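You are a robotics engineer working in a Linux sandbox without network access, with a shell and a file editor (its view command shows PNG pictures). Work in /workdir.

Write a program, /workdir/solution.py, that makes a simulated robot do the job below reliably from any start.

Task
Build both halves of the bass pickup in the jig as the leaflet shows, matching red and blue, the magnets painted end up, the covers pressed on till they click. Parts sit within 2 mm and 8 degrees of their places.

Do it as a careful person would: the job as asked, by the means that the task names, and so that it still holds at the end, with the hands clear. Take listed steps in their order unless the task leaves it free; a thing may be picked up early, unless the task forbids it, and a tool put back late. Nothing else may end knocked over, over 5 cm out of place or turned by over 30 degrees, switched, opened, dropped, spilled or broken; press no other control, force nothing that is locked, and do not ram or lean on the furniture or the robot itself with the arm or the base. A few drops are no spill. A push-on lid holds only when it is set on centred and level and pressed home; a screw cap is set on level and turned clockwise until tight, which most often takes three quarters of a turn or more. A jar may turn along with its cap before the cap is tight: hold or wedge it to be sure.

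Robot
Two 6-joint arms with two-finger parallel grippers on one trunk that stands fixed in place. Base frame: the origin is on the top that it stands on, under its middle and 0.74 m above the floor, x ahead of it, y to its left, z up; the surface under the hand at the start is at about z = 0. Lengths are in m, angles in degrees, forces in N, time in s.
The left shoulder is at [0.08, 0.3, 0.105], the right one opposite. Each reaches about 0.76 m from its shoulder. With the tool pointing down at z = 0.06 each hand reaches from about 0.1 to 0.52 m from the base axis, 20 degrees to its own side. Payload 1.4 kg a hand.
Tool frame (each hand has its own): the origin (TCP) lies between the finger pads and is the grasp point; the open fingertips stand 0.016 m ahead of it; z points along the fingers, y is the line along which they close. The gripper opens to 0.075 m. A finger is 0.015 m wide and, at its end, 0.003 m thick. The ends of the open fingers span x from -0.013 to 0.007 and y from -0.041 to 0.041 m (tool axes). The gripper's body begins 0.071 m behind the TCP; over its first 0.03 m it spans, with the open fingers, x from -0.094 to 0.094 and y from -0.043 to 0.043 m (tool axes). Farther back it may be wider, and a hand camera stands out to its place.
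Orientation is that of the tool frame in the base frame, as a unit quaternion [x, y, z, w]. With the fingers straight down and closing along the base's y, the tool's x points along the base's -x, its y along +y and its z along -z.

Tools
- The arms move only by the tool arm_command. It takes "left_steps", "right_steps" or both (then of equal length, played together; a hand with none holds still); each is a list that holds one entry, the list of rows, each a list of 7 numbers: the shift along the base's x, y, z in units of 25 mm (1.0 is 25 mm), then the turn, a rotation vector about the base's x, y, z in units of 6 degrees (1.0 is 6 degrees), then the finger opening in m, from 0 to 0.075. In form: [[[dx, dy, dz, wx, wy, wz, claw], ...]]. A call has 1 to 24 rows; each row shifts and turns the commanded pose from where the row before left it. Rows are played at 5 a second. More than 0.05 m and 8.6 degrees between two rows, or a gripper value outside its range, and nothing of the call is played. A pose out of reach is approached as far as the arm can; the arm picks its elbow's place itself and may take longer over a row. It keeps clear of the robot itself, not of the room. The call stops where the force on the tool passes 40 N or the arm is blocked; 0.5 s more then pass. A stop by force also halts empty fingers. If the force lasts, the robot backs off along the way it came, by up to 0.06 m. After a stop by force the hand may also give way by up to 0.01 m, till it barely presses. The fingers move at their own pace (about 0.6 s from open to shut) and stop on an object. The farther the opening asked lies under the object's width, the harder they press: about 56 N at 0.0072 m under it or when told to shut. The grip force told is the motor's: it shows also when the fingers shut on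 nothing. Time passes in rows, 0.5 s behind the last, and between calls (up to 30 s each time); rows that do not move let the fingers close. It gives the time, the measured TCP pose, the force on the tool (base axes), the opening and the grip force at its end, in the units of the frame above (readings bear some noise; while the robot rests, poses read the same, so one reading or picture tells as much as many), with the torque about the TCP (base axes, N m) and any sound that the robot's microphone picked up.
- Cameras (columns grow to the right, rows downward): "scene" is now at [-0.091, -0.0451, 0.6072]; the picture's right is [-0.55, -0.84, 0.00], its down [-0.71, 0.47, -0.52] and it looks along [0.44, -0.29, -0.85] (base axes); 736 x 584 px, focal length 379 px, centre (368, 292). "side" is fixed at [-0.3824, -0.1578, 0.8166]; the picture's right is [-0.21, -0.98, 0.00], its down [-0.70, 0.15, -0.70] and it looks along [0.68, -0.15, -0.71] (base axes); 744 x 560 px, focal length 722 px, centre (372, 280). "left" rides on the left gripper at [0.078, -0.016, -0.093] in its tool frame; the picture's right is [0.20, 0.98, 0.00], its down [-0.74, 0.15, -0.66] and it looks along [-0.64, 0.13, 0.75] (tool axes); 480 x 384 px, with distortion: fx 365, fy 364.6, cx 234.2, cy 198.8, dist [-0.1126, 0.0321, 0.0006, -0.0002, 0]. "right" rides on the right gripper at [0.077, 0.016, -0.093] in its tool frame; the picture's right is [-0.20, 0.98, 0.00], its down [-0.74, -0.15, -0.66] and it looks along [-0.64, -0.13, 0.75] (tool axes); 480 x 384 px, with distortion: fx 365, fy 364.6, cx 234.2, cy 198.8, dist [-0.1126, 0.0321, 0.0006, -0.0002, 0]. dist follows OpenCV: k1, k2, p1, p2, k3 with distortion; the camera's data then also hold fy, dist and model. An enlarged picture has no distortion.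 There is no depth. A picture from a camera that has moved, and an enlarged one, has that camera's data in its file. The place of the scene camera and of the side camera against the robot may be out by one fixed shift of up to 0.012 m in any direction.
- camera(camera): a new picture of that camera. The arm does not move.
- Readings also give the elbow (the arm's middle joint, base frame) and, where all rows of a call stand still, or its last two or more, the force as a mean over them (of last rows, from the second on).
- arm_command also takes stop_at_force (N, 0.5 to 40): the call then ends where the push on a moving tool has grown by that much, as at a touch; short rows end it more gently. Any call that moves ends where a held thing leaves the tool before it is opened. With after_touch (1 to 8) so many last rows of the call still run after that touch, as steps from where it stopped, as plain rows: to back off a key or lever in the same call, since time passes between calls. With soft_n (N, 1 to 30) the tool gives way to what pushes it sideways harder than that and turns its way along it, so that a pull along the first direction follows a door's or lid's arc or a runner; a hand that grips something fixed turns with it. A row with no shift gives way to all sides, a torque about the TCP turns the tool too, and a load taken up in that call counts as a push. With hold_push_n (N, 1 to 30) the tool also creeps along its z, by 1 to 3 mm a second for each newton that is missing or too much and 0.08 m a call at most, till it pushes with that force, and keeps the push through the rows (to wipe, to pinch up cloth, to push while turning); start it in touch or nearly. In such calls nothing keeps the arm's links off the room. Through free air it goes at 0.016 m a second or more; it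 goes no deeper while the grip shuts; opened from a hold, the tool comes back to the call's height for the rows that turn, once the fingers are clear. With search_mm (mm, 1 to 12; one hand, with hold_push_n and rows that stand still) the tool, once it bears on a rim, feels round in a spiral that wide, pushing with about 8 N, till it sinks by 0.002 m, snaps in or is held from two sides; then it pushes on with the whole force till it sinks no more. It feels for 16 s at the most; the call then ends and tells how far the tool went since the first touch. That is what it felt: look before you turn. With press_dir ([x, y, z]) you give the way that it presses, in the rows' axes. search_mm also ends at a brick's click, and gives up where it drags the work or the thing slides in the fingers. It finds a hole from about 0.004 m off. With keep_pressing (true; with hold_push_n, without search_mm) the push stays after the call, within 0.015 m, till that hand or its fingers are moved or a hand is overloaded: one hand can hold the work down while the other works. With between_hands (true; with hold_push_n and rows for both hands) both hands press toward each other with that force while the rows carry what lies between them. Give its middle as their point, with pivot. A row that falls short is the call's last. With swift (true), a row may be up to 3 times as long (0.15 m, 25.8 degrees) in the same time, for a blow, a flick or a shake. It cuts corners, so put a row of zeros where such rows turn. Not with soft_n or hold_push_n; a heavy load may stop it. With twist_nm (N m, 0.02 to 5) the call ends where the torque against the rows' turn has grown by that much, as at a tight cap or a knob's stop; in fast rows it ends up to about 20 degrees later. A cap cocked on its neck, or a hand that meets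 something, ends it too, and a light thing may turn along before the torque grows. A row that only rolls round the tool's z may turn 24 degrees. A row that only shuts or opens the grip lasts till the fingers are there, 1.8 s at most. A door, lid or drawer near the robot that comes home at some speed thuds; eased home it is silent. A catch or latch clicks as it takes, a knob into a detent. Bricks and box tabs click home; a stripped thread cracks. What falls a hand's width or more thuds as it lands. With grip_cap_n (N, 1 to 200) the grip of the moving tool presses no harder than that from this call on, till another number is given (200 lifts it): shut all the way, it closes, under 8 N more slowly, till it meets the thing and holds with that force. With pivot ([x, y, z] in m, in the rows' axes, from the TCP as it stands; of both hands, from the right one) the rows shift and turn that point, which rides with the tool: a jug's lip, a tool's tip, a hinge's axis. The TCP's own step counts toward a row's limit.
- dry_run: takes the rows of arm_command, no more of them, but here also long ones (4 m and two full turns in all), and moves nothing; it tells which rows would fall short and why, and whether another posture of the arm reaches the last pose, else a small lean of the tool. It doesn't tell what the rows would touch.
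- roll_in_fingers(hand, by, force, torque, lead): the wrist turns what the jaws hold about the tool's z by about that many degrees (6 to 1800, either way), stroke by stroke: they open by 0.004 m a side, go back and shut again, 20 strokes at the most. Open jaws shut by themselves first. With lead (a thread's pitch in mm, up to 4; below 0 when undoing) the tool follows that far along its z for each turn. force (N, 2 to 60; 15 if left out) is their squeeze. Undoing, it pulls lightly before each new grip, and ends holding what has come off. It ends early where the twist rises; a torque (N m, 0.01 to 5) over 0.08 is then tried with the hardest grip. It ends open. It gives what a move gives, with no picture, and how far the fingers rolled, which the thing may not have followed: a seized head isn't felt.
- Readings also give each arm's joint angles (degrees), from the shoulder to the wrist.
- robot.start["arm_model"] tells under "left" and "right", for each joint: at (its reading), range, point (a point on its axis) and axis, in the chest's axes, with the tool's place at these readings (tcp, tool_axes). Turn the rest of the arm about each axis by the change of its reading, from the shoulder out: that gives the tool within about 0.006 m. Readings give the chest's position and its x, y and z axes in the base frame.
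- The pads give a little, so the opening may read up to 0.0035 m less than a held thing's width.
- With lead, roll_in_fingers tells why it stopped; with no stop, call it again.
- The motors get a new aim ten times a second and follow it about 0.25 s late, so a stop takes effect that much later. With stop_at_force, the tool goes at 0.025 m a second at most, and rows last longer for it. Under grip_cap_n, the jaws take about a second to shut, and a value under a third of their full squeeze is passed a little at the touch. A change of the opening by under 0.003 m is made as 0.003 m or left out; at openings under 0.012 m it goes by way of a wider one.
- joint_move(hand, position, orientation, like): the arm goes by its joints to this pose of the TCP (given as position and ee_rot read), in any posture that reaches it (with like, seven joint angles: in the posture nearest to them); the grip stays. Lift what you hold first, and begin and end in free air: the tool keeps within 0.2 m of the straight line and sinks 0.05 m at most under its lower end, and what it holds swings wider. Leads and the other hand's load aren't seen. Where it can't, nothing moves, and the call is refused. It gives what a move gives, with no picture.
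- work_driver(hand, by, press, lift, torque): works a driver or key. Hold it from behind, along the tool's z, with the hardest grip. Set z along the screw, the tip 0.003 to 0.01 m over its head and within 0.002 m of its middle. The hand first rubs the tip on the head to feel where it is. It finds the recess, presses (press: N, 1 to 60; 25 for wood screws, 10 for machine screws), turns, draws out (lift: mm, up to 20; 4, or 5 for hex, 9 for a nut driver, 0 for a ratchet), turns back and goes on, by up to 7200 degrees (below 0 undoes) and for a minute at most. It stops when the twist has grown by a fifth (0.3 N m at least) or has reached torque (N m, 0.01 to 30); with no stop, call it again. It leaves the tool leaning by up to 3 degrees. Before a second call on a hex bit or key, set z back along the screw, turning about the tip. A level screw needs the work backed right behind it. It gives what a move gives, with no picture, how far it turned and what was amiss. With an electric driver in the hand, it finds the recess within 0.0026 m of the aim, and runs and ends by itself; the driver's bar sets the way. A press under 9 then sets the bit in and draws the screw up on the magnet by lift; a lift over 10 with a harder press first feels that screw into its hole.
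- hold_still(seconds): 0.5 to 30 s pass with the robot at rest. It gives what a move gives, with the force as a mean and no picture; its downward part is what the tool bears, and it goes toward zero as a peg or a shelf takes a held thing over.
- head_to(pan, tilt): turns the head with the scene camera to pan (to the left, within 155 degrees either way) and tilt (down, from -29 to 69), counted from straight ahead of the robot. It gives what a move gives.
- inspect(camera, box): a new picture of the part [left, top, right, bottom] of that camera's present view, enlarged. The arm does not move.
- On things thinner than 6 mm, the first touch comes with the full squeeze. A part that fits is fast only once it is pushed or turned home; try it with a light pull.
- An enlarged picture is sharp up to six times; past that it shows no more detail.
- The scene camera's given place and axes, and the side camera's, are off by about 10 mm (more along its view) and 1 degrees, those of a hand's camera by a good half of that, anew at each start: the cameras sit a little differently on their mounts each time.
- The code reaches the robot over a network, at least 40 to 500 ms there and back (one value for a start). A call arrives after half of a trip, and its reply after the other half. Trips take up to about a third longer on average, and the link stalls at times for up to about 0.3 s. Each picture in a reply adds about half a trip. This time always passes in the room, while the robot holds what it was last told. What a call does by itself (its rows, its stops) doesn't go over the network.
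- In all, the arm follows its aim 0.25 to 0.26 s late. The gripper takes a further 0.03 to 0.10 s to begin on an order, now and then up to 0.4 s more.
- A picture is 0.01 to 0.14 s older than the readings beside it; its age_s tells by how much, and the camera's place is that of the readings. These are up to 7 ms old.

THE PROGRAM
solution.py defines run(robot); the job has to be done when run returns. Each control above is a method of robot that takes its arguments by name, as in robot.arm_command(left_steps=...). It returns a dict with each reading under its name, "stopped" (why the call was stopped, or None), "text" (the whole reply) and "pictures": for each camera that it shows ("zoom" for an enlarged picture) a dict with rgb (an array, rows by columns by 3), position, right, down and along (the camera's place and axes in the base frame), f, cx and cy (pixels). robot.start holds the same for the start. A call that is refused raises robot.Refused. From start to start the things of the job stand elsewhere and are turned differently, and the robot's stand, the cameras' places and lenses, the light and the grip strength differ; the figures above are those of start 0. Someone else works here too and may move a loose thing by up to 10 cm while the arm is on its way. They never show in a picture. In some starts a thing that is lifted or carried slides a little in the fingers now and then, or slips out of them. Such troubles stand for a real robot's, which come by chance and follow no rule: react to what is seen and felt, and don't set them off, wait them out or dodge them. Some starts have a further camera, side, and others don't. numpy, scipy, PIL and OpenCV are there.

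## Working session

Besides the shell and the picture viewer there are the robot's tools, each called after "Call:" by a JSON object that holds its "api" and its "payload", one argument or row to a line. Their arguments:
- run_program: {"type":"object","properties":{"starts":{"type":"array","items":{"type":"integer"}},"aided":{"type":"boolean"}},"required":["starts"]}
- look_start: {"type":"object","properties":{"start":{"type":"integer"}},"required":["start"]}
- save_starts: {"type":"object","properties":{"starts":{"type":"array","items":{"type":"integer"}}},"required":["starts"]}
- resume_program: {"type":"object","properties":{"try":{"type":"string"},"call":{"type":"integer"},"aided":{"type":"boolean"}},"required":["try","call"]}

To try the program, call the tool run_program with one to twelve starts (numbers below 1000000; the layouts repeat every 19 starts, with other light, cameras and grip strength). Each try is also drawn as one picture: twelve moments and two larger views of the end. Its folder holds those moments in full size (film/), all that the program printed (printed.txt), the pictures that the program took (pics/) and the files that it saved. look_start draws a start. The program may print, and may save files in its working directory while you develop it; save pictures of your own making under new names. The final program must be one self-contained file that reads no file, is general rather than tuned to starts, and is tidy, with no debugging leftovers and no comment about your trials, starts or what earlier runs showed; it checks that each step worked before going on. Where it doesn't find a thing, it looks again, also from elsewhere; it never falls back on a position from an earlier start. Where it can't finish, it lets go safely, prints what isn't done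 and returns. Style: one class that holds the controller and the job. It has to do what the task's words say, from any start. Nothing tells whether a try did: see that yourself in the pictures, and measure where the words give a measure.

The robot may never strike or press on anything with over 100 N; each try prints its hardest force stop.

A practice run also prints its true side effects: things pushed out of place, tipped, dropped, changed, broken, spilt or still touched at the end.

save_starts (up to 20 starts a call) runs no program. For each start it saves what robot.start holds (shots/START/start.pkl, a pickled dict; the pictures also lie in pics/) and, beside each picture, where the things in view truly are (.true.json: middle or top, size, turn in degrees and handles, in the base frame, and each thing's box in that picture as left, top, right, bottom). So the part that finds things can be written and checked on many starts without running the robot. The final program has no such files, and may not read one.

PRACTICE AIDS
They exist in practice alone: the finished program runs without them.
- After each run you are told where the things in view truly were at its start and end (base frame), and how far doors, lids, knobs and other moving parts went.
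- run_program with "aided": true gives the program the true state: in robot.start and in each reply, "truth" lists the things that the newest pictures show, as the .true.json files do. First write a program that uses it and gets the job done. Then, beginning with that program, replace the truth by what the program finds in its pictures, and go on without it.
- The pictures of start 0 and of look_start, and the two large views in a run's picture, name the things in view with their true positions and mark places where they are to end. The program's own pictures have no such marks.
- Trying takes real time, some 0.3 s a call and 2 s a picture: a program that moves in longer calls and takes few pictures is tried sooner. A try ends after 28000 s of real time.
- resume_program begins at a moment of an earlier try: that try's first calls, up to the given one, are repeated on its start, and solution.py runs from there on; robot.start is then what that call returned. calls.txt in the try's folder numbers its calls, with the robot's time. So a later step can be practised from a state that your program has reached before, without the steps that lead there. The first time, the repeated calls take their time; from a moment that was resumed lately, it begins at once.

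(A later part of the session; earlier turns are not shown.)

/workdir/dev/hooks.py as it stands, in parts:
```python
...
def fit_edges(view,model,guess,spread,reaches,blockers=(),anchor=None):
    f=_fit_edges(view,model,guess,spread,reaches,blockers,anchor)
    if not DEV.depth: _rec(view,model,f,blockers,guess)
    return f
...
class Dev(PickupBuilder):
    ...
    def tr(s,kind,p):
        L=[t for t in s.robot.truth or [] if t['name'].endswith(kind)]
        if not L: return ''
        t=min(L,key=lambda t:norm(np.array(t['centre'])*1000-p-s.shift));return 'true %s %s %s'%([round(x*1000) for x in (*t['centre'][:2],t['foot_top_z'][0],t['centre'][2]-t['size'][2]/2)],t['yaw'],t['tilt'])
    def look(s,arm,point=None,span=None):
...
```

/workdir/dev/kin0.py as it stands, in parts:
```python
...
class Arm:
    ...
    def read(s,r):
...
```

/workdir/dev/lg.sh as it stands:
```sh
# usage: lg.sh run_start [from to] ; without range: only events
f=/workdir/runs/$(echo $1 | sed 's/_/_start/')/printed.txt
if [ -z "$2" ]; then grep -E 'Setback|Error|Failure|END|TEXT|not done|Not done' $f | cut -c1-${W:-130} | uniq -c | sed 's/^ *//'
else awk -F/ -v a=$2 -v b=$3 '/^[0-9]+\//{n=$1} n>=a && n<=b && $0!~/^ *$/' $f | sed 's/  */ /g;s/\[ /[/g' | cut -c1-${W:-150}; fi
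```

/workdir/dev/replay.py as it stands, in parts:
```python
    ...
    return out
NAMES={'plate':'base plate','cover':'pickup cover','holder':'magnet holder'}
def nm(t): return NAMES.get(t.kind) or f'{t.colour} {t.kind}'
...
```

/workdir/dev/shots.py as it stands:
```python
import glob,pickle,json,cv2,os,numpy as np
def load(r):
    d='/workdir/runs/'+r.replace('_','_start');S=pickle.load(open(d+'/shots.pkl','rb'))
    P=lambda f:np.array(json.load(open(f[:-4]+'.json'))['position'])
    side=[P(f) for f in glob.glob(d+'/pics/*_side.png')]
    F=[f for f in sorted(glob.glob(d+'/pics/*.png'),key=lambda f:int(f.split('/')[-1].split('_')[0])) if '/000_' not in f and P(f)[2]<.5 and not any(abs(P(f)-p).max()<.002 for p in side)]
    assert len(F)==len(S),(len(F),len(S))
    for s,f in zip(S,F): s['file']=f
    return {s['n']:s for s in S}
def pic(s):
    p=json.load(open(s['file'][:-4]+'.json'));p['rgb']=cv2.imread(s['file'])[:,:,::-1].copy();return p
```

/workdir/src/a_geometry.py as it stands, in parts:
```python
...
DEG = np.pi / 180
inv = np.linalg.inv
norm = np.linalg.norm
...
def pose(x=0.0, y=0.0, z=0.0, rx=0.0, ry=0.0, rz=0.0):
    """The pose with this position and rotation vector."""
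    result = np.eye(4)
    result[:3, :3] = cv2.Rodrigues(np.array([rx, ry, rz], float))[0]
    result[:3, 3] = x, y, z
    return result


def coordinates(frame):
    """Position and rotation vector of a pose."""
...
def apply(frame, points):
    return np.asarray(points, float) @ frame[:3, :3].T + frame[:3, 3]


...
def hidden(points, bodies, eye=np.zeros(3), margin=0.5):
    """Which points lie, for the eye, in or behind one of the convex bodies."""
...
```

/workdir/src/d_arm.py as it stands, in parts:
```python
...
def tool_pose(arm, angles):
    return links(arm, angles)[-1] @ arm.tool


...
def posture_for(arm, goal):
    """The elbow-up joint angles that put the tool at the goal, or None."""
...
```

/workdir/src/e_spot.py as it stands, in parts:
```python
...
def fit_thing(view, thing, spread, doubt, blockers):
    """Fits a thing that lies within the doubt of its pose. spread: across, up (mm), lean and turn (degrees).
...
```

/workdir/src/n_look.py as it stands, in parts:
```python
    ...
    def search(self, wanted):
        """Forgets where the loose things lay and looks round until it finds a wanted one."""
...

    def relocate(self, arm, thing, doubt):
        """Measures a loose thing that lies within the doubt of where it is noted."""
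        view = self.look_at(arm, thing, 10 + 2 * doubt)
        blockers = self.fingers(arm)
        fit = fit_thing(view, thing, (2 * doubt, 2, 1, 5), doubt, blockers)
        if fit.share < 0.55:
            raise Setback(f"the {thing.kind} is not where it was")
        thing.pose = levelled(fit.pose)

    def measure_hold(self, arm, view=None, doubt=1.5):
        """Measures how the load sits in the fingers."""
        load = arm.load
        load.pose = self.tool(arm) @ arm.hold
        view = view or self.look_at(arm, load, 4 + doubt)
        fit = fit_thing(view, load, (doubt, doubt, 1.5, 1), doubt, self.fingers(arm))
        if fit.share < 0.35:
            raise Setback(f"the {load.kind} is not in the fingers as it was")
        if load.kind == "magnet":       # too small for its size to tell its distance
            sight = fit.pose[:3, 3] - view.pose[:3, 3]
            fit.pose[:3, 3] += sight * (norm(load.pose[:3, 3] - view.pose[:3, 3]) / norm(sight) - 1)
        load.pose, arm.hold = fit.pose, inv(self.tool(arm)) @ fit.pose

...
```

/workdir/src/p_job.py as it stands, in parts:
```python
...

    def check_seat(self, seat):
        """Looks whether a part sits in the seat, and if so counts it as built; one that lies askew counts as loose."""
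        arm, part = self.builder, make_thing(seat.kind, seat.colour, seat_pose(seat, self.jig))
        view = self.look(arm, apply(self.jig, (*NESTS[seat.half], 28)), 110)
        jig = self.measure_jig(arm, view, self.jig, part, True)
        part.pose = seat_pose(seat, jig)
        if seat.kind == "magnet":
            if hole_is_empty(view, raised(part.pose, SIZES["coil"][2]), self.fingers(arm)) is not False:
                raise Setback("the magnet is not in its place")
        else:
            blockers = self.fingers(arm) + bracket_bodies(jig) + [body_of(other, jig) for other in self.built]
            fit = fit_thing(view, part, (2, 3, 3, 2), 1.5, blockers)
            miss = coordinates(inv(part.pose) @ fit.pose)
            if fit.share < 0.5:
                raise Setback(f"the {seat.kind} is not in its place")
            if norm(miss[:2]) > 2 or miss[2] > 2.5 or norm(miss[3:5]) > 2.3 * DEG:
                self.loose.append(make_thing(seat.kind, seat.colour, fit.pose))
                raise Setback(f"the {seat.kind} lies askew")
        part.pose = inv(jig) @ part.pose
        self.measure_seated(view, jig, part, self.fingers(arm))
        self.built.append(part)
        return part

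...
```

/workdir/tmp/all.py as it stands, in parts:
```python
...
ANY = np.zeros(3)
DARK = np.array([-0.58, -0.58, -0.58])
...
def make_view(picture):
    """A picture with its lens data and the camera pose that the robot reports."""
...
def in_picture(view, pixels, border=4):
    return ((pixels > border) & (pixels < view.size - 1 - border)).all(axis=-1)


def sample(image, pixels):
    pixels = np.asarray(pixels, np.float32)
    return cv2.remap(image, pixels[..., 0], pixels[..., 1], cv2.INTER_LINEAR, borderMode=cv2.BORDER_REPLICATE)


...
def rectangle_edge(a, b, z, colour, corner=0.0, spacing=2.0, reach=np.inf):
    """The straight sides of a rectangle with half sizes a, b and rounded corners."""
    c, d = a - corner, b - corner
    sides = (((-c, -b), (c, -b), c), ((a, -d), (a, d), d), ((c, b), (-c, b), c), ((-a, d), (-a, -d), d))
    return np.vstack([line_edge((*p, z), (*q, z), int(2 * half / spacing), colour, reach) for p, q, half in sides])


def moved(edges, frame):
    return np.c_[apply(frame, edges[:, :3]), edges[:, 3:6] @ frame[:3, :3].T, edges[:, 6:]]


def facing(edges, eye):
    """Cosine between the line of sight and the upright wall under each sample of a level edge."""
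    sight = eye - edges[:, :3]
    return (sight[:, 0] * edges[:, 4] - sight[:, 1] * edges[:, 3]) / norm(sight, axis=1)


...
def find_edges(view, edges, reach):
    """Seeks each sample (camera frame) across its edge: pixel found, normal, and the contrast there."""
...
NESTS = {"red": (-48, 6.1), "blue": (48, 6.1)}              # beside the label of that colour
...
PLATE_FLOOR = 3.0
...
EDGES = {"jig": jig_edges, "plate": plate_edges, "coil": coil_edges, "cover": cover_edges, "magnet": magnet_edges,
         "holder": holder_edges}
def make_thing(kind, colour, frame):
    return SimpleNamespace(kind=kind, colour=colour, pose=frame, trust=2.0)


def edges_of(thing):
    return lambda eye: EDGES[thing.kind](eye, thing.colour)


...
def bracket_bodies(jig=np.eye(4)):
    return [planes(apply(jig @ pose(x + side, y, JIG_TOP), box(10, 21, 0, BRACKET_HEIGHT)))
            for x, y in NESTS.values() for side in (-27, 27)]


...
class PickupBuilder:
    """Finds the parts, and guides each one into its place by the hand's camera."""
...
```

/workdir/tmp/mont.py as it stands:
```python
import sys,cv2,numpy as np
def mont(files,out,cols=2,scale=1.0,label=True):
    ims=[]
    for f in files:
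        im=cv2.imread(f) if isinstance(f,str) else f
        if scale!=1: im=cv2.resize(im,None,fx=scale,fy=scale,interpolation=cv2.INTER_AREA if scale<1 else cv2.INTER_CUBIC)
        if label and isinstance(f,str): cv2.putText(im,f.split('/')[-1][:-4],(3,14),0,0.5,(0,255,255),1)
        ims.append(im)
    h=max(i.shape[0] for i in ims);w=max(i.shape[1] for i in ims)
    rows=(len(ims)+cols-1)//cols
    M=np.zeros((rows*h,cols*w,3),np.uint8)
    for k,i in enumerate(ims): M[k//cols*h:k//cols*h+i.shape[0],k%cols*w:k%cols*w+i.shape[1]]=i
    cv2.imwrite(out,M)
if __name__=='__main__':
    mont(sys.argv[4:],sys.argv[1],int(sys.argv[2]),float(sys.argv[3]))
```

View /workdir/tmp/a.png

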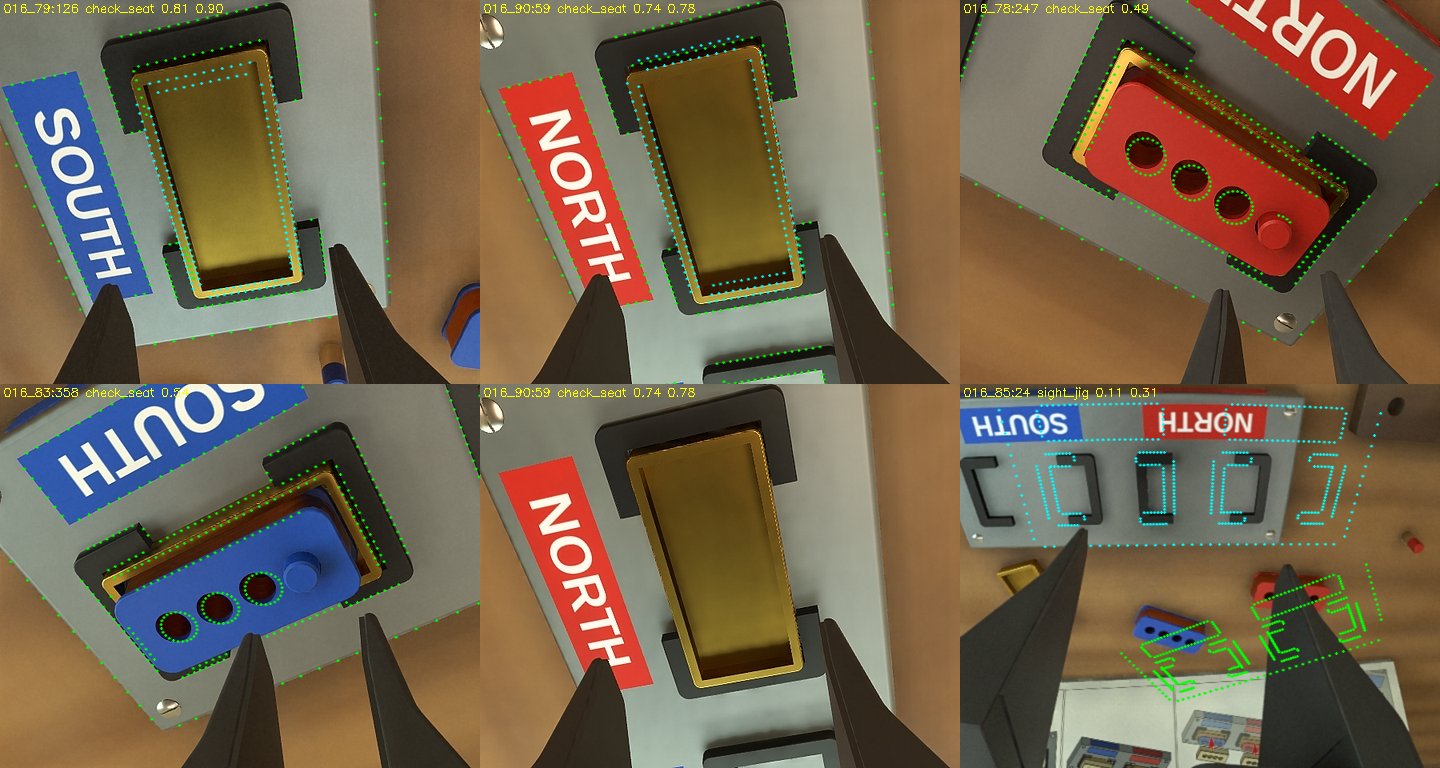

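```bash
cd /workdir && cat > dev/zstat.py <<'E'
import re,glob,sys,numpy as np
Z={'plate':18,'coil':21,'magnet':20.5,'cover':26}
for d in sorted(glob.glob('/workdir/runs/%s_*'%sys.argv[1])):
    out=[]
    for l in open(d+'/printed.txt'):
        if 'INSTALL' in l: out.append((l.split()[2],[]))
        m=re.search(r' m \S+ \S+ \[(.*?)\].*true \[(.*?)\]',l)
        if m:
            a=np.array(m[1].split(),float);t=eval(m[2]);e=a[2]-(t[3]-Z[out[-1][0]])
            if abs(e)<8: out[-1][1].append(e)
    print(d[-12:],' '.join('%s%d[%.1f %.1f %.1f]'%(k[:3],len(e),*np.percentile(e,[0,50,100])) for k,e in out if e))
E
python3 dev/zstat.py 016
cat > tmp/t1.py <<'E'
exec(open('/workdir/dev/tools.py').read())
import collections
R=collections.defaultdict(list)
for d in sorted(glob.glob('runs/016_*')):
    M=pickle.load(open(d+'/moves.pkl','rb'));T=collections.defaultdict(list)
    for m in M:
        if not m['path'] or not m['plays']: continue
        by=m['by'][-1]
        if by=='nudge' and 'trim' not in m['by']: continue
        c=m['plays'][-1][0][-2];tr=(c+m['offset']-m['q1'])/DEG;lag=(c+m['offset']-m['path'][-1])/DEG;mv=(m['q1']-m['q0'])/DEG
        R[by].append(m['err'])
        for j in range(6):
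            if abs(lag[j])>.3 and mv[j]*np.sign(lag[j])>.1 and abs(m['path'][-1][j]-m['q0'][j])>.03*DEG: T[(j,int(np.sign(lag[j])),0 if abs(mv[j])<1 else 1 if abs(mv[j])<5 else 2)].append(tr[j])
    print(d)
    for j in range(6): print('  j%d'%(j+1),' | '.join(' '.join('%5.2f±%.2f(%3d)'%(np.median(T[j,s,k]),np.std(T[j,s,k]),len(T[j,s,k])) if T[j,s,k] else ' '*15 for k in range(3)) for s in(1,-1)))
for k,v in R.items(): print(k,len(v),np.percentile(np.abs(v),[50,90,99],axis=0).round(1).tolist())
E
python3 tmp/t1.py
```

```text
runs/016_start78
  j1  0.74±0.18( 24)  0.53±0.12(  5)  0.82±0.23( 16) | -0.31±0.21( 12) -0.42±0.23(  2) -0.60±0.17( 12)
  j2  1.05±0.36( 18)  1.30±0.33( 21)  1.19±0.11( 12) | -1.02±0.49( 28) -1.01±0.73( 27) -0.96±0.34( 16)
  j3  0.95±0.10(  4)  0.89±0.41( 32)  0.90±0.16( 27) | -1.47±0.17(  6) -1.52±0.12( 14) -1.31±0.35( 28)
  j4  1.20±0.20( 17)  1.45±0.26( 21)  1.48±0.26( 18) | -1.34±0.51( 29) -1.33±0.59( 34) -1.35±0.22( 22)
  j5  1.05±0.21( 52)  0.77±0.23(  9)  1.17±0.00(  1) | -0.99±0.23( 51) -0.70±0.37(  6) -0.67±0.00(  1)
  j6  0.84±0.18( 28)  0.89±0.05(  4)  0.92±0.16( 15) | -0.48±0.16( 20) -0.62±0.00(  1) -0.75±0.13( 11)
runs/016_start79
  j1  0.55±0.17( 22)  0.58±0.13( 23)  0.54±0.14( 19) | -0.54±0.15( 19) -0.56±0.22( 31) -0.66±0.34( 19)
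  j2  1.22±0.29( 20)  1.24±0.29( 14)  1.30±0.23( 20) | -1.44±0.33( 21) -1.91±0.40( 12) -0.79±0.38( 18)
  j3  0.54±0.17( 21)  0.56±0.84( 12)  0.81±0.25( 26) | -1.17±0.18( 28) -1.19±0.37(  5) -1.18±0.28( 30)
  j4  1.37±0.14( 26)  0.92±0.61(  5)  1.55±0.29( 26) | -1.23±0.13( 22) -1.11±0.66( 10) -1.21±0.46( 28)
  j5  0.96±0.16( 46)  0.39±0.36(  6)  0.76±0.11(  2) | -0.99±0.19( 46) -0.06±0.67(  7) -0.83±0.03(  2)
  j6  0.64±0.11(  7) -0.22±0.49(  4)  0.87±0.12( 41) | -0.47±0.24( 11) -0.70±0.52( 28) -0.74±0.11( 43)
runs/016_start83
  j1  0.62±0.19( 26)  0.52±0.12(  3)  0.73±0.12( 16) | -0.64±0.16( 20)  0.29±0.46(  3) -0.65±0.39( 14)
  j2  1.26±0.41( 21)  1.28±0.28( 24)  1.41±0.29( 16) | -1.71±0.42( 24) -1.45±0.53( 35) -1.48±0.46( 16)
  j3  1.82±0.85(  8)  0.61±0.45( 43)  0.85±0.29( 31) | -1.56±0.27(  6) -1.13±0.36( 12) -1.50±0.37( 42)
  j4  1.36±0.29( 32)  1.37±0.37( 22)  1.52±0.22( 31) | -1.21±0.83( 41) -1.17±0.54( 43) -1.28±0.34( 29)
  j5  0.98±0.28( 66)  0.92±0.64( 15)  0.88±0.02(  2) | -1.06±0.16( 60) -0.80±0.72( 11) -0.89±0.19(  2)
  j6  0.55±0.19( 27)  0.61±0.17(  6)  0.81±0.17( 18) | -0.68±0.17( 27) -0.83±0.16(  3) -0.70±0.11( 10)
runs/016_start85
  j1                  0.67±0.11(  6)  0.68±0.17( 13) |                 -0.76±0.59(  3) -0.46±0.42( 12)
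  j2  1.01±0.08(  7)  0.99±0.17(  5)  1.32±0.21(  8) | -1.58±0.11(  4) -1.44±0.00(  1) -0.93±0.09(  5)
  j3  0.76±0.06(  3)  0.77±0.00(  1)  0.86±0.33(  9) | -0.97±0.20(  9) -1.22±0.28(  9) -1.47±0.32(  4)
  j4  1.12±0.10( 10)  1.30±0.17(  7)                 | -1.16±0.13(  6) -1.29±0.49(  7) -1.66±0.10(  2)
  j5  0.85±0.12(  8)  0.74±0.18(  2)                 | -0.93±0.14( 10)                                
  j6                  0.57±0.11(  4)  0.95±0.14( 10) |                 -0.66±0.13(  4) -0.88±0.15( 16)
runs/016_start90
  j1  0.58±0.05(  7)                  0.56±0.13(  8) | -0.60±0.21( 14) -0.49±0.32(  6) -0.30±0.46(  8)
  j2  1.41±0.42( 12)  1.42±0.50( 17)  1.65±0.18(  6) | -1.29±0.38( 25) -1.37±0.49( 10) -0.94±0.30( 10)
  j3  1.58±0.63( 15)  1.29±0.32( 10)  0.98±0.32( 14) | -1.27±0.25( 14) -0.87±0.20(  2) -1.57±0.32( 15)
  j4  1.22±0.23(  8)  1.13±0.39( 18)  1.53±0.28( 10) | -1.97±0.86( 29) -1.57±0.75( 10) -1.44±0.54( 16)
  j5  1.25±0.43( 17)  1.31±0.44(  7)  1.36±0.10(  2) | -1.53±0.24( 30) -1.45±0.32( 16) -0.50±0.02(  2)
  j6  0.89±0.23( 15)  0.97±0.00(  1)  0.93±0.31(  7) | -0.67±0.18( 22) -0.63±0.15(  8) -0.86±0.10(  9)
park 28 [[4.3, 2.7, 2.4], [5.9, 6.0, 4.5], [8.7, 6.9, 8.0]]
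travel 212 [[0.6, 0.7, 0.8], [1.7, 1.8, 2.5], [4.6, 6.8, 7.5]]
straight 173 [[0.8, 0.6, 1.2], [2.3, 1.9, 4.1], [4.7, 3.9, 11.1]]
nudge 468 [[0.5, 0.4, 0.2], [2.7, 1.4, 1.3], [5.3, 3.8, 3.6]]
rise 104 [[0.6, 0.6, 1.0], [1.8, 1.5, 3.3], [2.9, 2.7, 6.5]]Traceback (most recent call last):
  File "/workdir/dev/zstat.py", line 6, in <module>
    if 'INSTALL' in l: out.append((l.split()[2],[]))
                                   ~~~~~~~~~^^^
IndexError: list index out of range
```

```bash
cd /workdir && sed -i "s/if 'INSTALL' in l/if ' INSTALL ' in l/" dev/zstat.py; python3 dev/zstat.py 016; sh dev/lg.sh 016_78 141 223; sh dev/lg.sh 016_83 120 206 | grep -v found
```

```text
/016_start78 pla4[-1.1 -0.5 -0.4] pla4[-1.0 -0.8 -0.1] coi14[-1.2 -0.8 -0.4] coi4[-0.9 -0.5 -0.2] mag46[-5.2 -3.6 2.0]
/016_start79 pla4[-1.1 -0.6 -0.5] pla8[-1.3 -0.8 -0.3]
/016_start83 pla4[-0.6 -0.4 -0.3] pla4[-0.6 -0.3 -0.1] coi3[-1.2 -1.2 0.1] coi4[-1.0 -0.8 -0.3] mag4[-0.9 -0.3 0.1] mag4[-1.8 -1.1 -0.6] mag4[-1.0 -0.6 0.2] mag4[-1.3 -0.7 -0.3] mag44[-6.4 -3.6 0.5]
/016_start85 
/016_start90 pla64[-1.4 -0.6 0.7]
142/196 off [1.8 0.5 7.2] travel
142/196 hover coil [509.1 -532.5 0. ] right RELAY tilt 18 open 75 cost 26 q [-27. 47. 47. 67. 92. 7.]
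143/196 reloc 1.00 [3.2 -8.9 -0.2 0. 0.3 -0.2] z -0.2 true [523, -532, 0, 0] -123.0 0
145/200 off [2.8 -0.7 6.6] straight
148/203 reloc 1.00 [-0.6 1.4 -0.4 0.1 0.3 -0.1] z -0.5 true [523, -532, 0, 0] -123.0 0
156/217 off [1. -0.4 7.5] rise
157/217 hold 0.96 [-0.4 0.1 -1. 0. -0.1 0.4] gap 54.9
160/221 hold 0.96 [0. -0. -0. 0.2 0. 0.2] gap 54.9
165/232 put down [357.6 -418.9 0. ]
167/237 hover coil [357.6 -418.9 0. ] right direct tilt 0 open 46 cost 0 q [-14. 13. 102. 66. 90. -82.]
168/237 reloc 1.00 [-0.6 -1.3 -0.7 -0.2 0.5 0.1] z -0.7 true [365, -417, 0, 0] -111.0 0
171/242 reloc 0.99 [0.4 0.8 -0.1 -0.2 0.4 0.1] z -0.8 true [365, -417, 0, 0] -111.0 0
174/248 TEXT stopped in row 7 (right hand): the held thing left the tool; the commanded pose is now the measured one
Setback: the right arm stopped: stopped in row 7 (right hand): the held thing left the tool; the commanded pose is now the measured one
179/253 SEARCH
191/260 found _hol(429,-370,0|1.7) _hol(100,-108,0|1.6) _cov(433,-221,0|1.8) _cov(168,-63,0|1.7) bcoi(344,-411,0|1.8) rmag(191,51,0|1.7) rmag(218,-125
193/277 hover coil [344.2 -410.8 0. ] right direct tilt 0 open 46 cost 0 q [-13. 9. 106. 64. 90. -81.]
194/277 reloc 1.00 [-1.6 -5.1 -0.7 -0.5 0.3 -0.5] z -0.7 true [355, -413, 0, 0] -111.0 0
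197/281 reloc 1.00 [-1.1 0.7 -0.1 -0.2 0.4 -0.1] z -0.8 true [355, -413, 0, 0] -111.0 0
210/302 hold 0.94 [-1.1 0.1 0. 0.1 0.3 -0. ] gap 23.5
210/302 m 0.94 0.86 [-0.6 -0.9 31.8 -0.3 0.7 0. ] F [1.2 0.8 0.2] true [320, -270, 53, 53] 135.0 1
212/304 m 0.96 0.85 [0.7 -0.5 8.5 -0.4 0.5 -0.2] F [0.3 -0.4 -0.1] true [321, -270, 30, 30] 135.0 1
217/310 m 0.98 0.82 [0.5 0.5 7.4 0. 0.5 -0.2] F [0.8 0.3 1. ] true [322, -269, 29, 29] 135.0 1
220/314 m 0.95 0.80 [0.3 -0.7 -0.9 -0.2 -0.7 -0.1] F [0.8 -1.2 3.6] true [320, -270, 21, 21] 135.0 1
223/318 CHECK 0.99 0.99 [-0.4 -0.6 -0.1 0.1 -0. -0.1] [-0.4 -0.6 -0. 0. 0. -0.1] true [320, -270, 21, 21] 135.0 0
223/318 INSTALL magnet red
121/162 hover coil [240.2 -250.6 0. ] right direct tilt 0 open 46 cost 0 q [20. -9. 124. 65. 90. -20.]
122/162 reloc 0.99 [-0. -3.4 0.1 -0.6 -0.3 -0.1] z 0.1 true [248, -260, 0, 0] -140.0 0
125/166 reloc 0.02 [1.7 -1.4 0.3 0. 0.1 0.9] z 0.1 true [187, -261, 0, 0] -138.0 0
Setback: the coil is not where it was
130/172 SEARCH
151/194 hover coil [178.9 -252.3 0. ] right RELAY tilt 20 open 46 cost 12 q [31. 1. 122. 77. 93. -10.]
152/194 reloc 1.00 [-1.9 -1.6 0.1 -0.8 -0.2 0.2] z 0.1 true [187, -261, 0, 0] -138.0 0
155/198 reloc 1.00 [-1.1 0.6 0.4 -0.6 0.2 0.1] z 0.6 true [187, -261, 0, 0] -138.0 0
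163/209 hold 0.49 [0.2 0.3 0.3 -0.2 0.2 0.3] gap 23.5
166/213 hold 0.45 [0. 0. -0. -0.1 -0. 0. ] gap 23.5
171/222 put down [281.9 -260.4 0. ]
173/226 hover coil [281.9 -260.4 0. ] right direct tilt 0 open 46 cost 0 q [10. 1. 115. 64. 90. 0.]
174/226 reloc 1.00 [3.1 -0.4 0.1 -0.2 -0.3 -0.4] z 0.1 true [291, -267, 0, 0] -171.0 0
177/230 reloc 1.00 [-0.7 0.1 -0.5 -0.1 -0.4 0.1] z -0.4 true [291, -267, 0, 0] -171.0 0
187/244 hold 0.98 [-0. 0.2 0. -0.2 -0.7 0.4] gap 23.5
187/244 m 0.98 0.72 [-0.6 -0.7 33.1 -0. -0.8 -0.3] F [-1.2 0.8 -0.3] true [391, -199, 54, 55] 134.0 1
189/247 m 0.99 0.74 [1.2 0.4 8.7 0.7 -0.2 0.1] F [0. 1.3 0.1] true [393, -200, 30, 30] 135.0 1
195/254 m 0.99 0.70 [1. 1.5 7.3 0.2 0.1 0.1] F [-0.3 0.4 0.5] true [394, -199, 29, 29] 135.0 0
203/264 m 0.93 0.61 [0.2 -0.6 -1. -0.7 -0.5 0.3] F [2.1 0. 3.1] true [391, -199, 21, 21] 135.0 1
206/267 CHECK 1.00 1.00 [-0.1 -0.6 -0.8 -0.1 -0.6 0.1] [-0.7 -0.5 0. 0. 0. 0. ] true [391, -199, 21, 21] 135.0 0
206/267 INSTALL magnet red
```

```bash
cd /workdir && sed -n 171,181p runs/016_start78/calls.txt; cat > tmp/t1.py <<'E'
exec(open('/workdir/dev/tools.py').read())
b=PickupBuilder(SimpleNamespace(start=pickle.load(open('shots/2/start.pkl','rb'))));a=b.arms[1]
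for m in pickle.load(open('runs/016_start78/moves.pkl','rb')):
    if 170<=m['n']<=180: print(m['n'],m['by'][-2:],m['arm'],tool_pose(a,m['q0'])[:3,3],tool_pose(a,m['path'][-1])[:3,3],tool_pose(a,m['q1'])[:3,3])
E
python3 tmp/t1.py; ls runs/016_start78/film
```

```text
171 242.1 s inspect
172 244.2 s arm_command
173 246.1 s arm_command
174 248.0 s arm_command
175 249.2 s hold_still
176 250.0 s joint_move
177 251.1 s hold_still
178 251.9 s joint_move
179 253.2 s arm_command
180 258.5 s arm_command
181 259.7 s head_to
171 ['settle', 'straight'] right [ 357.68 -419.26   36.16] [ 358.39 -418.44   22.24] [ 358.26 -418.74   22.96]
173 ['pick', 'rise'] right [ 358.31 -418.4    22.93] [ 358.34 -418.43   74.91] [ 357.88 -418.43   76.15]
179 ['fixed_views', 'park'] right [ 358.29 -418.02   76.72] [ 263.74 -300.02  366.49] [ 260.65 -300.31  369.95]
00_0s.png
01_41s.png
02_64s.png
03_103s.png
04_130s.png
05_186s.png
06_229s.png
07_308s.png
08_368s.png
09_498s.png
10_579s.png
11_671s.png
```

```bash
cd /workdir && cat > tmp/t1.py <<'E'
exec(open('/workdir/dev/tools.py').read())
from shots import load,pic
for r in ('015_81','015_76','016_78','016_83','016_79'):
    S=load(r);st=int(r[4:]);M=pickle.load(open('runs/016_start83/moves.pkl','rb'))
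    L=[l for l in open('runs/%s/printed.txt'%r.replace('_','_start')) if ' cal ' in l][1];name=L.split()[2];off=np.radians(np.array(L.split('[')[1].split(']')[0].split(),float))
    b=PickupBuilder(SimpleNamespace(start=pickle.load(open(f'shots/{st%19}/start.pkl','rb'))));a=b.arms[name=='right'];O=[]
    for n,s in S.items():
        if s['tag'].endswith('relocate') and s['fits'][0]['share']>.8:
            q=posture_for(a,s['tool'])
            if q is None: continue
            T=s['fits'][0]['pose'];t=min(s['truth'],key=lambda t:norm(np.array(t['centre'])*1000-T[:3,3])+1e3*('holder' in t['name']));p=np.r_[t['centre'][:2],t['foot_top_z'][0]]*1000
            if norm(p-T[:3,3])<30: O.append((q-off,inv(s['tool'])@T,p,T[:3,3]-p))
    def res(x,free):
        r=[]
        for q,H,p,_ in O:
            T=tool_pose(a,q+x[:6]*DEG)@pose(*x[6:9])@H;r+=[*(T[:3,3]-p),*(T[:2,2]/DEG*.5)]
        return np.r_[r,x[:6]/10,x[6:9]/free]
    x=least_squares(res,np.r_[off/DEG,0,0,0],args=(3,),loss='soft_l1');print(r,len(O),'cal',off/DEG,'mean err',np.mean([o[3] for o in O],0),'\n    fit',x.x,'rms',x.fun[:-9].reshape(-1,5).std(0))
E
python3 tmp/t1.py
```

```text
015_81 12 cal [-0.   0.1 -0.4 -4.4 -1.  -1.7] mean err [18.83 -1.18  0.1 ] 
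    fit [ 0.67 -0.56  0.7  -2.17 -2.82  3.43 -4.73  4.44 -0.46] rms [2.45 5.75 2.25 0.32 0.51]
015_76 23 cal [0.  0.1 0.  0.1 2.1 1.2] mean err [-1.24 -1.82  0.46] 
    fit [ 0.98 -0.    0.61 -0.19  2.87 -1.42 -3.65  2.32 -1.88] rms [0.89 2.35 1.17 0.24 0.43]
016_78 20 cal [ 0.   0.2  0.3  1.1 -0.3  0.8] mean err [-6.67  2.03 -0.41] 
    fit [ 0.48  0.47 -0.97  1.79  0.37  0.01 -2.49 -1.2   3.8 ] rms [2.1  6.65 0.87 0.26 0.45]
016_83 25 cal [ 0.   0.2  0.1  1.1 -2.1  2.4] mean err [-9.74 10.    0.18] 
    fit [-1.62  0.77 -0.84  1.61 -1.63 -0.45 -1.16  0.48  0.7 ] rms [1.79 5.25 0.82 0.26 0.25]
016_79 5 cal [-0.   0.1 -0.4 -3.6  0.3 -1.1] mean err [17.02  0.12  0.66] 
    fit [ 0.48 -2.26  4.92 -5.67  0.58 -1.8   2.42 -0.03 -7.47] rms [0.51 0.87 1.61 0.16 0.28]
```

```bash
cd /workdir && python3 - <<'E'
s=open('tmp/t1.py').read()
s=s[:s.index('    def res')]+'''    print(r,off/DEG)
    for q,H,p,e in O[1::2]:
        A,B=tool_pose(a,q),tool_pose(a,q+off);Rz=pose(rz=-np.arctan2(*(p[:2]-a.points[0,:2])[::-1]))[:3,:3]
        print('   q',(q/DEG).round(),'err(rad,lat,z)',(Rz@e).round(1),'unshifted',(Rz@(e-B[:3,3]+A[:3,3])).round(1))
'''
exec(s.replace("'015_76',",""))
E
```

```text
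015_81 [-0.   0.1 -0.4 -4.4 -1.  -1.7]
   q [ 29.  -0. 127.  58.  91.  34.] err(rad,lat,z) [14.9 11.8 -1.8] unshifted [-4.9 10.3  0.6]
   q [50. 43. 65. 76. 91.  2.] err(rad,lat,z) [11.9 10.3  1.8] unshifted [-8.  11.3  5.3]
   q [ 23.  -0. 126.  59.  91. -68.] err(rad,lat,z) [18.7  4.9 -0.9] unshifted [-2.4 10.5  0.9]
   q [ 76.  -4. 129.  60.  90. -23.] err(rad,lat,z) [ 5.8 18.1  1.5] unshifted [-15.2  19.5   4.8]
   q [ 5. 36. 77. 71. 91. 97.] err(rad,lat,z) [20.5  1.4 -2.3] unshifted [ 1.2  2.4 -3.8]
   q [ 61.  18. 105.  64. 101. -71.] err(rad,lat,z) [12.9 12.9  1.9] unshifted [-7.1 18.9  4.8]
016_78 [ 0.   0.2  0.3  1.1 -0.3  0.8]
   q [ -5. -13. 137.  55.  90. -65.] err(rad,lat,z) [-7.5 -2.8 -0.4] unshifted [-0.3 -2.5  1.1]
   q [-32.  19. 103.  56.  90.  63.] err(rad,lat,z) [-5.9 -4.3 -1.5] unshifted [-0.1 -6.2  0.2]
   q [10. 20. 99. 54. 99. 57.] err(rad,lat,z) [-4.   3.8 -1.3] unshifted [2.  2.4 1.2]
   q [-27.  52.  49.  60.  93.   6.] err(rad,lat,z) [-4.5 -5.1 -0.5] unshifted [ 1.5 -6.6  3.4]
   q [-14.  14. 108.  56.  90. -83.] err(rad,lat,z) [-5.7 -4.7 -0.8] unshifted [ 1.5 -4.7  1.7]
   q [-14.  12. 111.  55.  90. -82.] err(rad,lat,z) [-6.6 -4.6 -0.8] unshifted [ 0.6 -4.7  1.7]
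   q [ 60.  -3. 127.  55.  90. -76.] err(rad,lat,z) [-0.7 10.9  0.9] unshifted [ 6.5 11.6  2.9]
   q [ 45.  19. 101.  58.  90. -76.] err(rad,lat,z) [-2.2  9.2 -0. ] unshifted [5.  9.3 2.5]
   q [ 32.  17. 104.  58.  90.  31.] err(rad,lat,z) [-3.   9.7  0.3] unshifted [3.1 8.  1.6]
   q [ 32.  17. 104.  58.  90.  32.] err(rad,lat,z) [-2.5  9.3  0.2] unshifted [3.6 7.6 1.5]
016_83 [ 0.   0.2  0.1  1.1 -2.1  2.4]
   q [27. 46. 58. 67. 99. 43.] err(rad,lat,z) [-3.2 15.8  0.8] unshifted [1.  8.4 2.5]
   q [73. 50. 52. 60. 99. 21.] err(rad,lat,z) [ 5.2 20.   2. ] unshifted [10.1 12.5  5.1]
   q [44. 39. 71. 60. 97. 26.] err(rad,lat,z) [ 0.4 17.3 -0.6] unshifted [5.2 9.7 1.2]
   q [ 31.   1. 122.  76.  96. -13.] err(rad,lat,z) [-6.3  8.5  0.1] unshifted [ 0.8  2.2 -0.8]
   q [ 10.   1. 115.  63.  92.  -2.] err(rad,lat,z) [-4.9  7.5  0.1] unshifted [ 0.6 -0.2  0.5]
   q [30. 35. 68. 76. 92. 87.] err(rad,lat,z) [ 0.7 16.6 -0.2] unshifted [ 3.5 10.2  0.2]
   q [69. 13. 99. 67. 92. -8.] err(rad,lat,z) [ 4.4 16.  -0.5] unshifted [10.3  8.4  0.4]
   q [75. 14. 97. 67. 92. -2.] err(rad,lat,z) [ 5.5 16.1 -0.2] unshifted [11.1  8.4  0.5]
   q [80. 31. 74. 73. 92. 78.] err(rad,lat,z) [10.  17.7  0.7] unshifted [12.8 11.   1. ]
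   q [-13.  24.  87.  68.  90.  74.] err(rad,lat,z) [-4.2  8.4  0.2] unshifted [-1.4  1.5 -0. ]
   q [  4.  12. 102.  65.  90.   2.] err(rad,lat,z) [-4.9  7.7 -0.6] unshifted [ 0.4 -0.1 -0.2]
   q [  4.  12. 102.  65.  92.   2.] err(rad,lat,z) [-4.9  8.5 -0.7] unshifted [ 0.5  0.7 -0.1]
016_79 [-0.   0.1 -0.4 -3.6  0.3 -1.1]
   q [30. 38. 74. 71. 90. 90.] err(rad,lat,z) [14.5 -6.8  0.8] unshifted [-1.3 -4.   0.5]
   q [ -9.  50.  56.  45.  75. -22.] err(rad,lat,z) [17.9 -1.3  1.1] unshifted [ 1.7  1.1 -5.6]
```

```bash
cd /workdir && cat > tmp/t1.py <<'E'
exec(open('/workdir/dev/tools.py').read())
from shots import load,pic
import collections
R=collections.defaultdict(list)
for d in sorted(glob.glob('runs/01[456]_*')):
    r=d[5:].replace('start','');S=load(r);cnt=collections.Counter()
    for n,s in S.items():
        tag=s['tag'].split()[-1]
        if not s['fits'] or not s['truth']: continue
        T=s['fits'][0]['pose'];t=min(s['truth'],key=lambda t:norm(np.array(t['centre'])*1000-T[:3,3]))
        if not(tag=='relocate' and t['name']=='base plate' and len(s['fits'][0]['px'])>100 or tag in('measure','measure_hold') and s['load'][0]=='plate') or s['fits'][0]['share']<.8 or '014' in r: continue
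        cnt[tag]+=1
        if cnt[tag]>8: continue
        v=make_view(pic(s));v.pose=s['cam'];eye=apply(inv(T),v.pose[:3,3])
        rim, lip = rectangle_edge(30.8, 14.85, 7.9, ANY, 2), rectangle_edge(28.6, 12.55, 8, ANY, 1, reach=1.3)
        G={'rim/wall':rim[facing(rim,eye)>.15],'rim/bg':rim[facing(rim,eye)<0],'foot':moved(rim,pose(z=-7.8))[facing(rim,eye)>.15],'lip/wall':lip[facing(lip,eye)<-.15],'lip/floor':lip[facing(lip,eye)>0],'floor':moved(lip,pose(z=-5))[facing(lip,eye)<-.3]}
        for k,e in G.items():
            e=e[~hidden(apply(T,e[:,:3]),s['fingers'],v.pose[:3,3])]
            if len(e)<5: continue
            px,ac,c=find_edges(v,moved(e,inv(v.pose)@T),3);ok=in_picture(v,px)
            dl=(sample(v.rgb,(px-2.5*ac)[None])-sample(v.rgb,(px+2.5*ac)[None]))[0][ok]
            if len(dl)>4: R[k,tag=='relocate'].append([(dl.sum(1)>0).mean(),(dl@[.4,.4,-.8]>0).mean(),(dl@[.6,.6,-.5]>0).mean(),np.median(c)])
for k in sorted(R): print(k,len(R[k]),'bright',np.percentile(np.array(R[k])[:,0],[5,25,50,75,95]),'yellow',np.percentile(np.array(R[k])[:,1],[5,25,50,75,95]),'mix',np.percentile(np.array(R[k])[:,2],[5,25,50,75,95]))
E
python3 tmp/t1.py
```

```text
('floor', False) 65 bright [0.   0.   0.27 0.82 1.  ] yellow [0.   0.   0.36 0.73 1.  ] mix [0.   0.   0.27 0.82 1.  ]
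('floor', True) 28 bright [0.   0.07 0.97 1.   1.  ] yellow [0.   0.   0.79 1.   1.  ] mix [0.   0.   0.91 1.   1.  ]
('foot', False) 60 bright [0.   0.   0.   0.25 1.  ] yellow [0.   0.4  0.79 1.   1.  ] mix [0.   0.   0.08 0.27 1.  ]
('foot', True) 28 bright [0.   0.   0.   0.25 0.94] yellow [1. 1. 1. 1. 1.] mix [0.7  0.92 1.   1.   1.  ]
('lip/floor', False) 65 bright [0.   0.16 0.34 0.61 0.74] yellow [0.   0.29 0.39 0.53 0.65] mix [0.   0.18 0.34 0.47 0.68]
('lip/floor', True) 28 bright [0.   0.18 0.29 0.55 0.69] yellow [0.   0.12 0.38 0.59 0.71] mix [0.   0.16 0.32 0.57 0.71]
('lip/wall', False) 65 bright [0.   0.   0.11 0.24 0.66] yellow [0.   0.   0.29 0.47 0.76] mix [0.   0.   0.18 0.29 0.65]
('lip/wall', True) 28 bright [0.   0.   0.   0.06 0.27] yellow [0.   0.   0.14 0.29 0.6 ] mix [0.   0.   0.   0.23 0.29]
('rim/bg', False) 65 bright [0.08 0.31 0.55 0.65 0.77] yellow [0.47 0.78 1.   1.   1.  ] mix [0.3  0.57 0.7  0.75 0.84]
('rim/bg', True) 28 bright [0.06 0.28 0.39 0.61 1.  ] yellow [0.5  0.57 0.95 1.   1.  ] mix [0.25 0.43 0.6  0.84 1.  ]
('rim/wall', False) 60 bright [0.  0.9 1.  1.  1. ] yellow [0.   0.58 1.   1.   1.  ] mix [0.   0.54 1.   1.   1.  ]
('rim/wall', True) 28 bright [0.   0.33 0.67 1.   1.  ] yellow [0.   0.06 0.46 0.85 1.  ] mix [0.   0.33 0.58 0.94 1.  ]
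```

```bash
cd /workdir && cat > tmp/t1.py <<'E'
exec(open('/workdir/dev/tools.py').read())
from shots import load,pic
def plate2(eye, colour=None):
    rim, lip = rectangle_edge(30.8, 14.85, 7.9, ANY, 2), rectangle_edge(28.6, 12.55, 8, ANY, 1, reach=1.3)
    outer, inner = facing(rim, eye) > 0.15, facing(lip, eye) < -0.3
    feet = [moved(rim, pose(z=-7.8))[outer], moved(lip, pose(z=PLATE_FLOOR - 8))[inner]]
    if V&1: rim[outer, 6:9] = -DARK
    if V&2: lip[inner, 6:9] = DARK
    return np.vstack([rim, lip, *feet])
EDGES['plate']=plate2
for d in sorted(glob.glob('runs/01[456]_*')):
    r=d[5:].replace('start','');S=load(r);k=0
    for n,s in S.items():
        if not s['tag'].endswith('check_seat') or k==2: continue
        k+=1;J=s['fits'][0]['pose'];v=make_view(pic(s));v.pose=s['cam'];P=make_thing('plate',None,J@pose(*NESTS[['red','blue'][k-1]],18));bl=s['fingers']+bracket_bodies(J);o=[]
        for V in(0,2,3):
            f=fit_thing(v,P,(2,3,3,2),1.5,bl);g=fit_edges(v,edges_of(P),P.pose,[.5,.5,.1,.2,.2,1],(1.2,.7,.4),bl);o.append('%.2f %.2f %s'%(g.share,f.count/g.count,(coordinates(inv(P.pose)@f.pose)*U)[2:5].round(1)))
        print(r,n,' | '.join(o))
E
python3 tmp/t1.py
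```

```text
014_66 61 0.67 1.29 [1.4 1.3 2.7] | 0.67 1.27 [0.8 0.8 0.8] | 0.62 1.37 [0.9 0.7 0.8]
014_73 74 0.89 0.99 [-0.5 -0.3 -0.1] | 0.89 0.99 [-0.5 -0.3 -0.1] | 0.89 0.99 [-0.5 -0.3 -0.1]
015_76 52 0.82 1.02 [-0.2  0.4 -0.5] | 0.82 1.02 [-0.2  0.4 -0.5] | 0.82 1.01 [-0.2  0.4 -0.5]
015_76 87 0.83 1.03 [ 0.2  0.  -1. ] | 0.83 1.05 [ 0.1 -0.  -0.6] | 0.83 1.04 [ 0.2  0.  -1. ]
015_81 71 0.87 1.02 [-0.3 -0.   0.4] | 0.85 1.02 [-0.3  0.1  0.5] | 0.77 1.05 [-0.1  0.4  1.4]
015_81 119 0.84 1.04 [-0.2 -0.   0.1] | 0.79 1.07 [1.7 1.  0.7] | 0.70 1.05 [1.  1.4 1.3]
016_78 49 0.92 1.01 [ 0.6 -0.3 -0.1] | 0.94 0.99 [ 0.6 -0.3 -0.1] | 0.92 1.01 [ 0.6 -0.3 -0.1]
016_78 77 0.89 1.05 [ 0.5 -0.1 -0.5] | 0.89 1.05 [ 0.5 -0.1 -0.5] | 0.89 1.05 [ 0.5 -0.1 -0.5]
016_79 56 0.79 1.05 [ 0.4  0.3 -0.5] | 0.79 1.05 [ 0.4  0.3 -0.5] | 0.79 1.05 [ 0.4  0.3 -0.5]
016_79 126 0.90 1.00 [-0.4 -0.9  3. ] | 0.90 1.00 [-0.4 -0.9  3. ] | 0.89 1.00 [-0.3  0.  -0.7]
016_83 57 0.82 1.04 [-0.2  0.3 -0.6] | 0.82 1.06 [-0.2  0.3 -0.6] | 0.82 1.05 [-0.2  0.3 -0.6]
016_83 91 0.88 1.00 [-0.7  0.2 -0.1] | 0.88 1.00 [-0.7  0.2 -0.1] | 0.88 1.00 [-0.7  0.2 -0.1]
016_90 59 0.82 1.02 [ 1.6  2.  -4.2] | 0.82 1.07 [ 1.1  0.2 -0.7] | 0.82 1.03 [ 1.6  2.  -4.2]
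```

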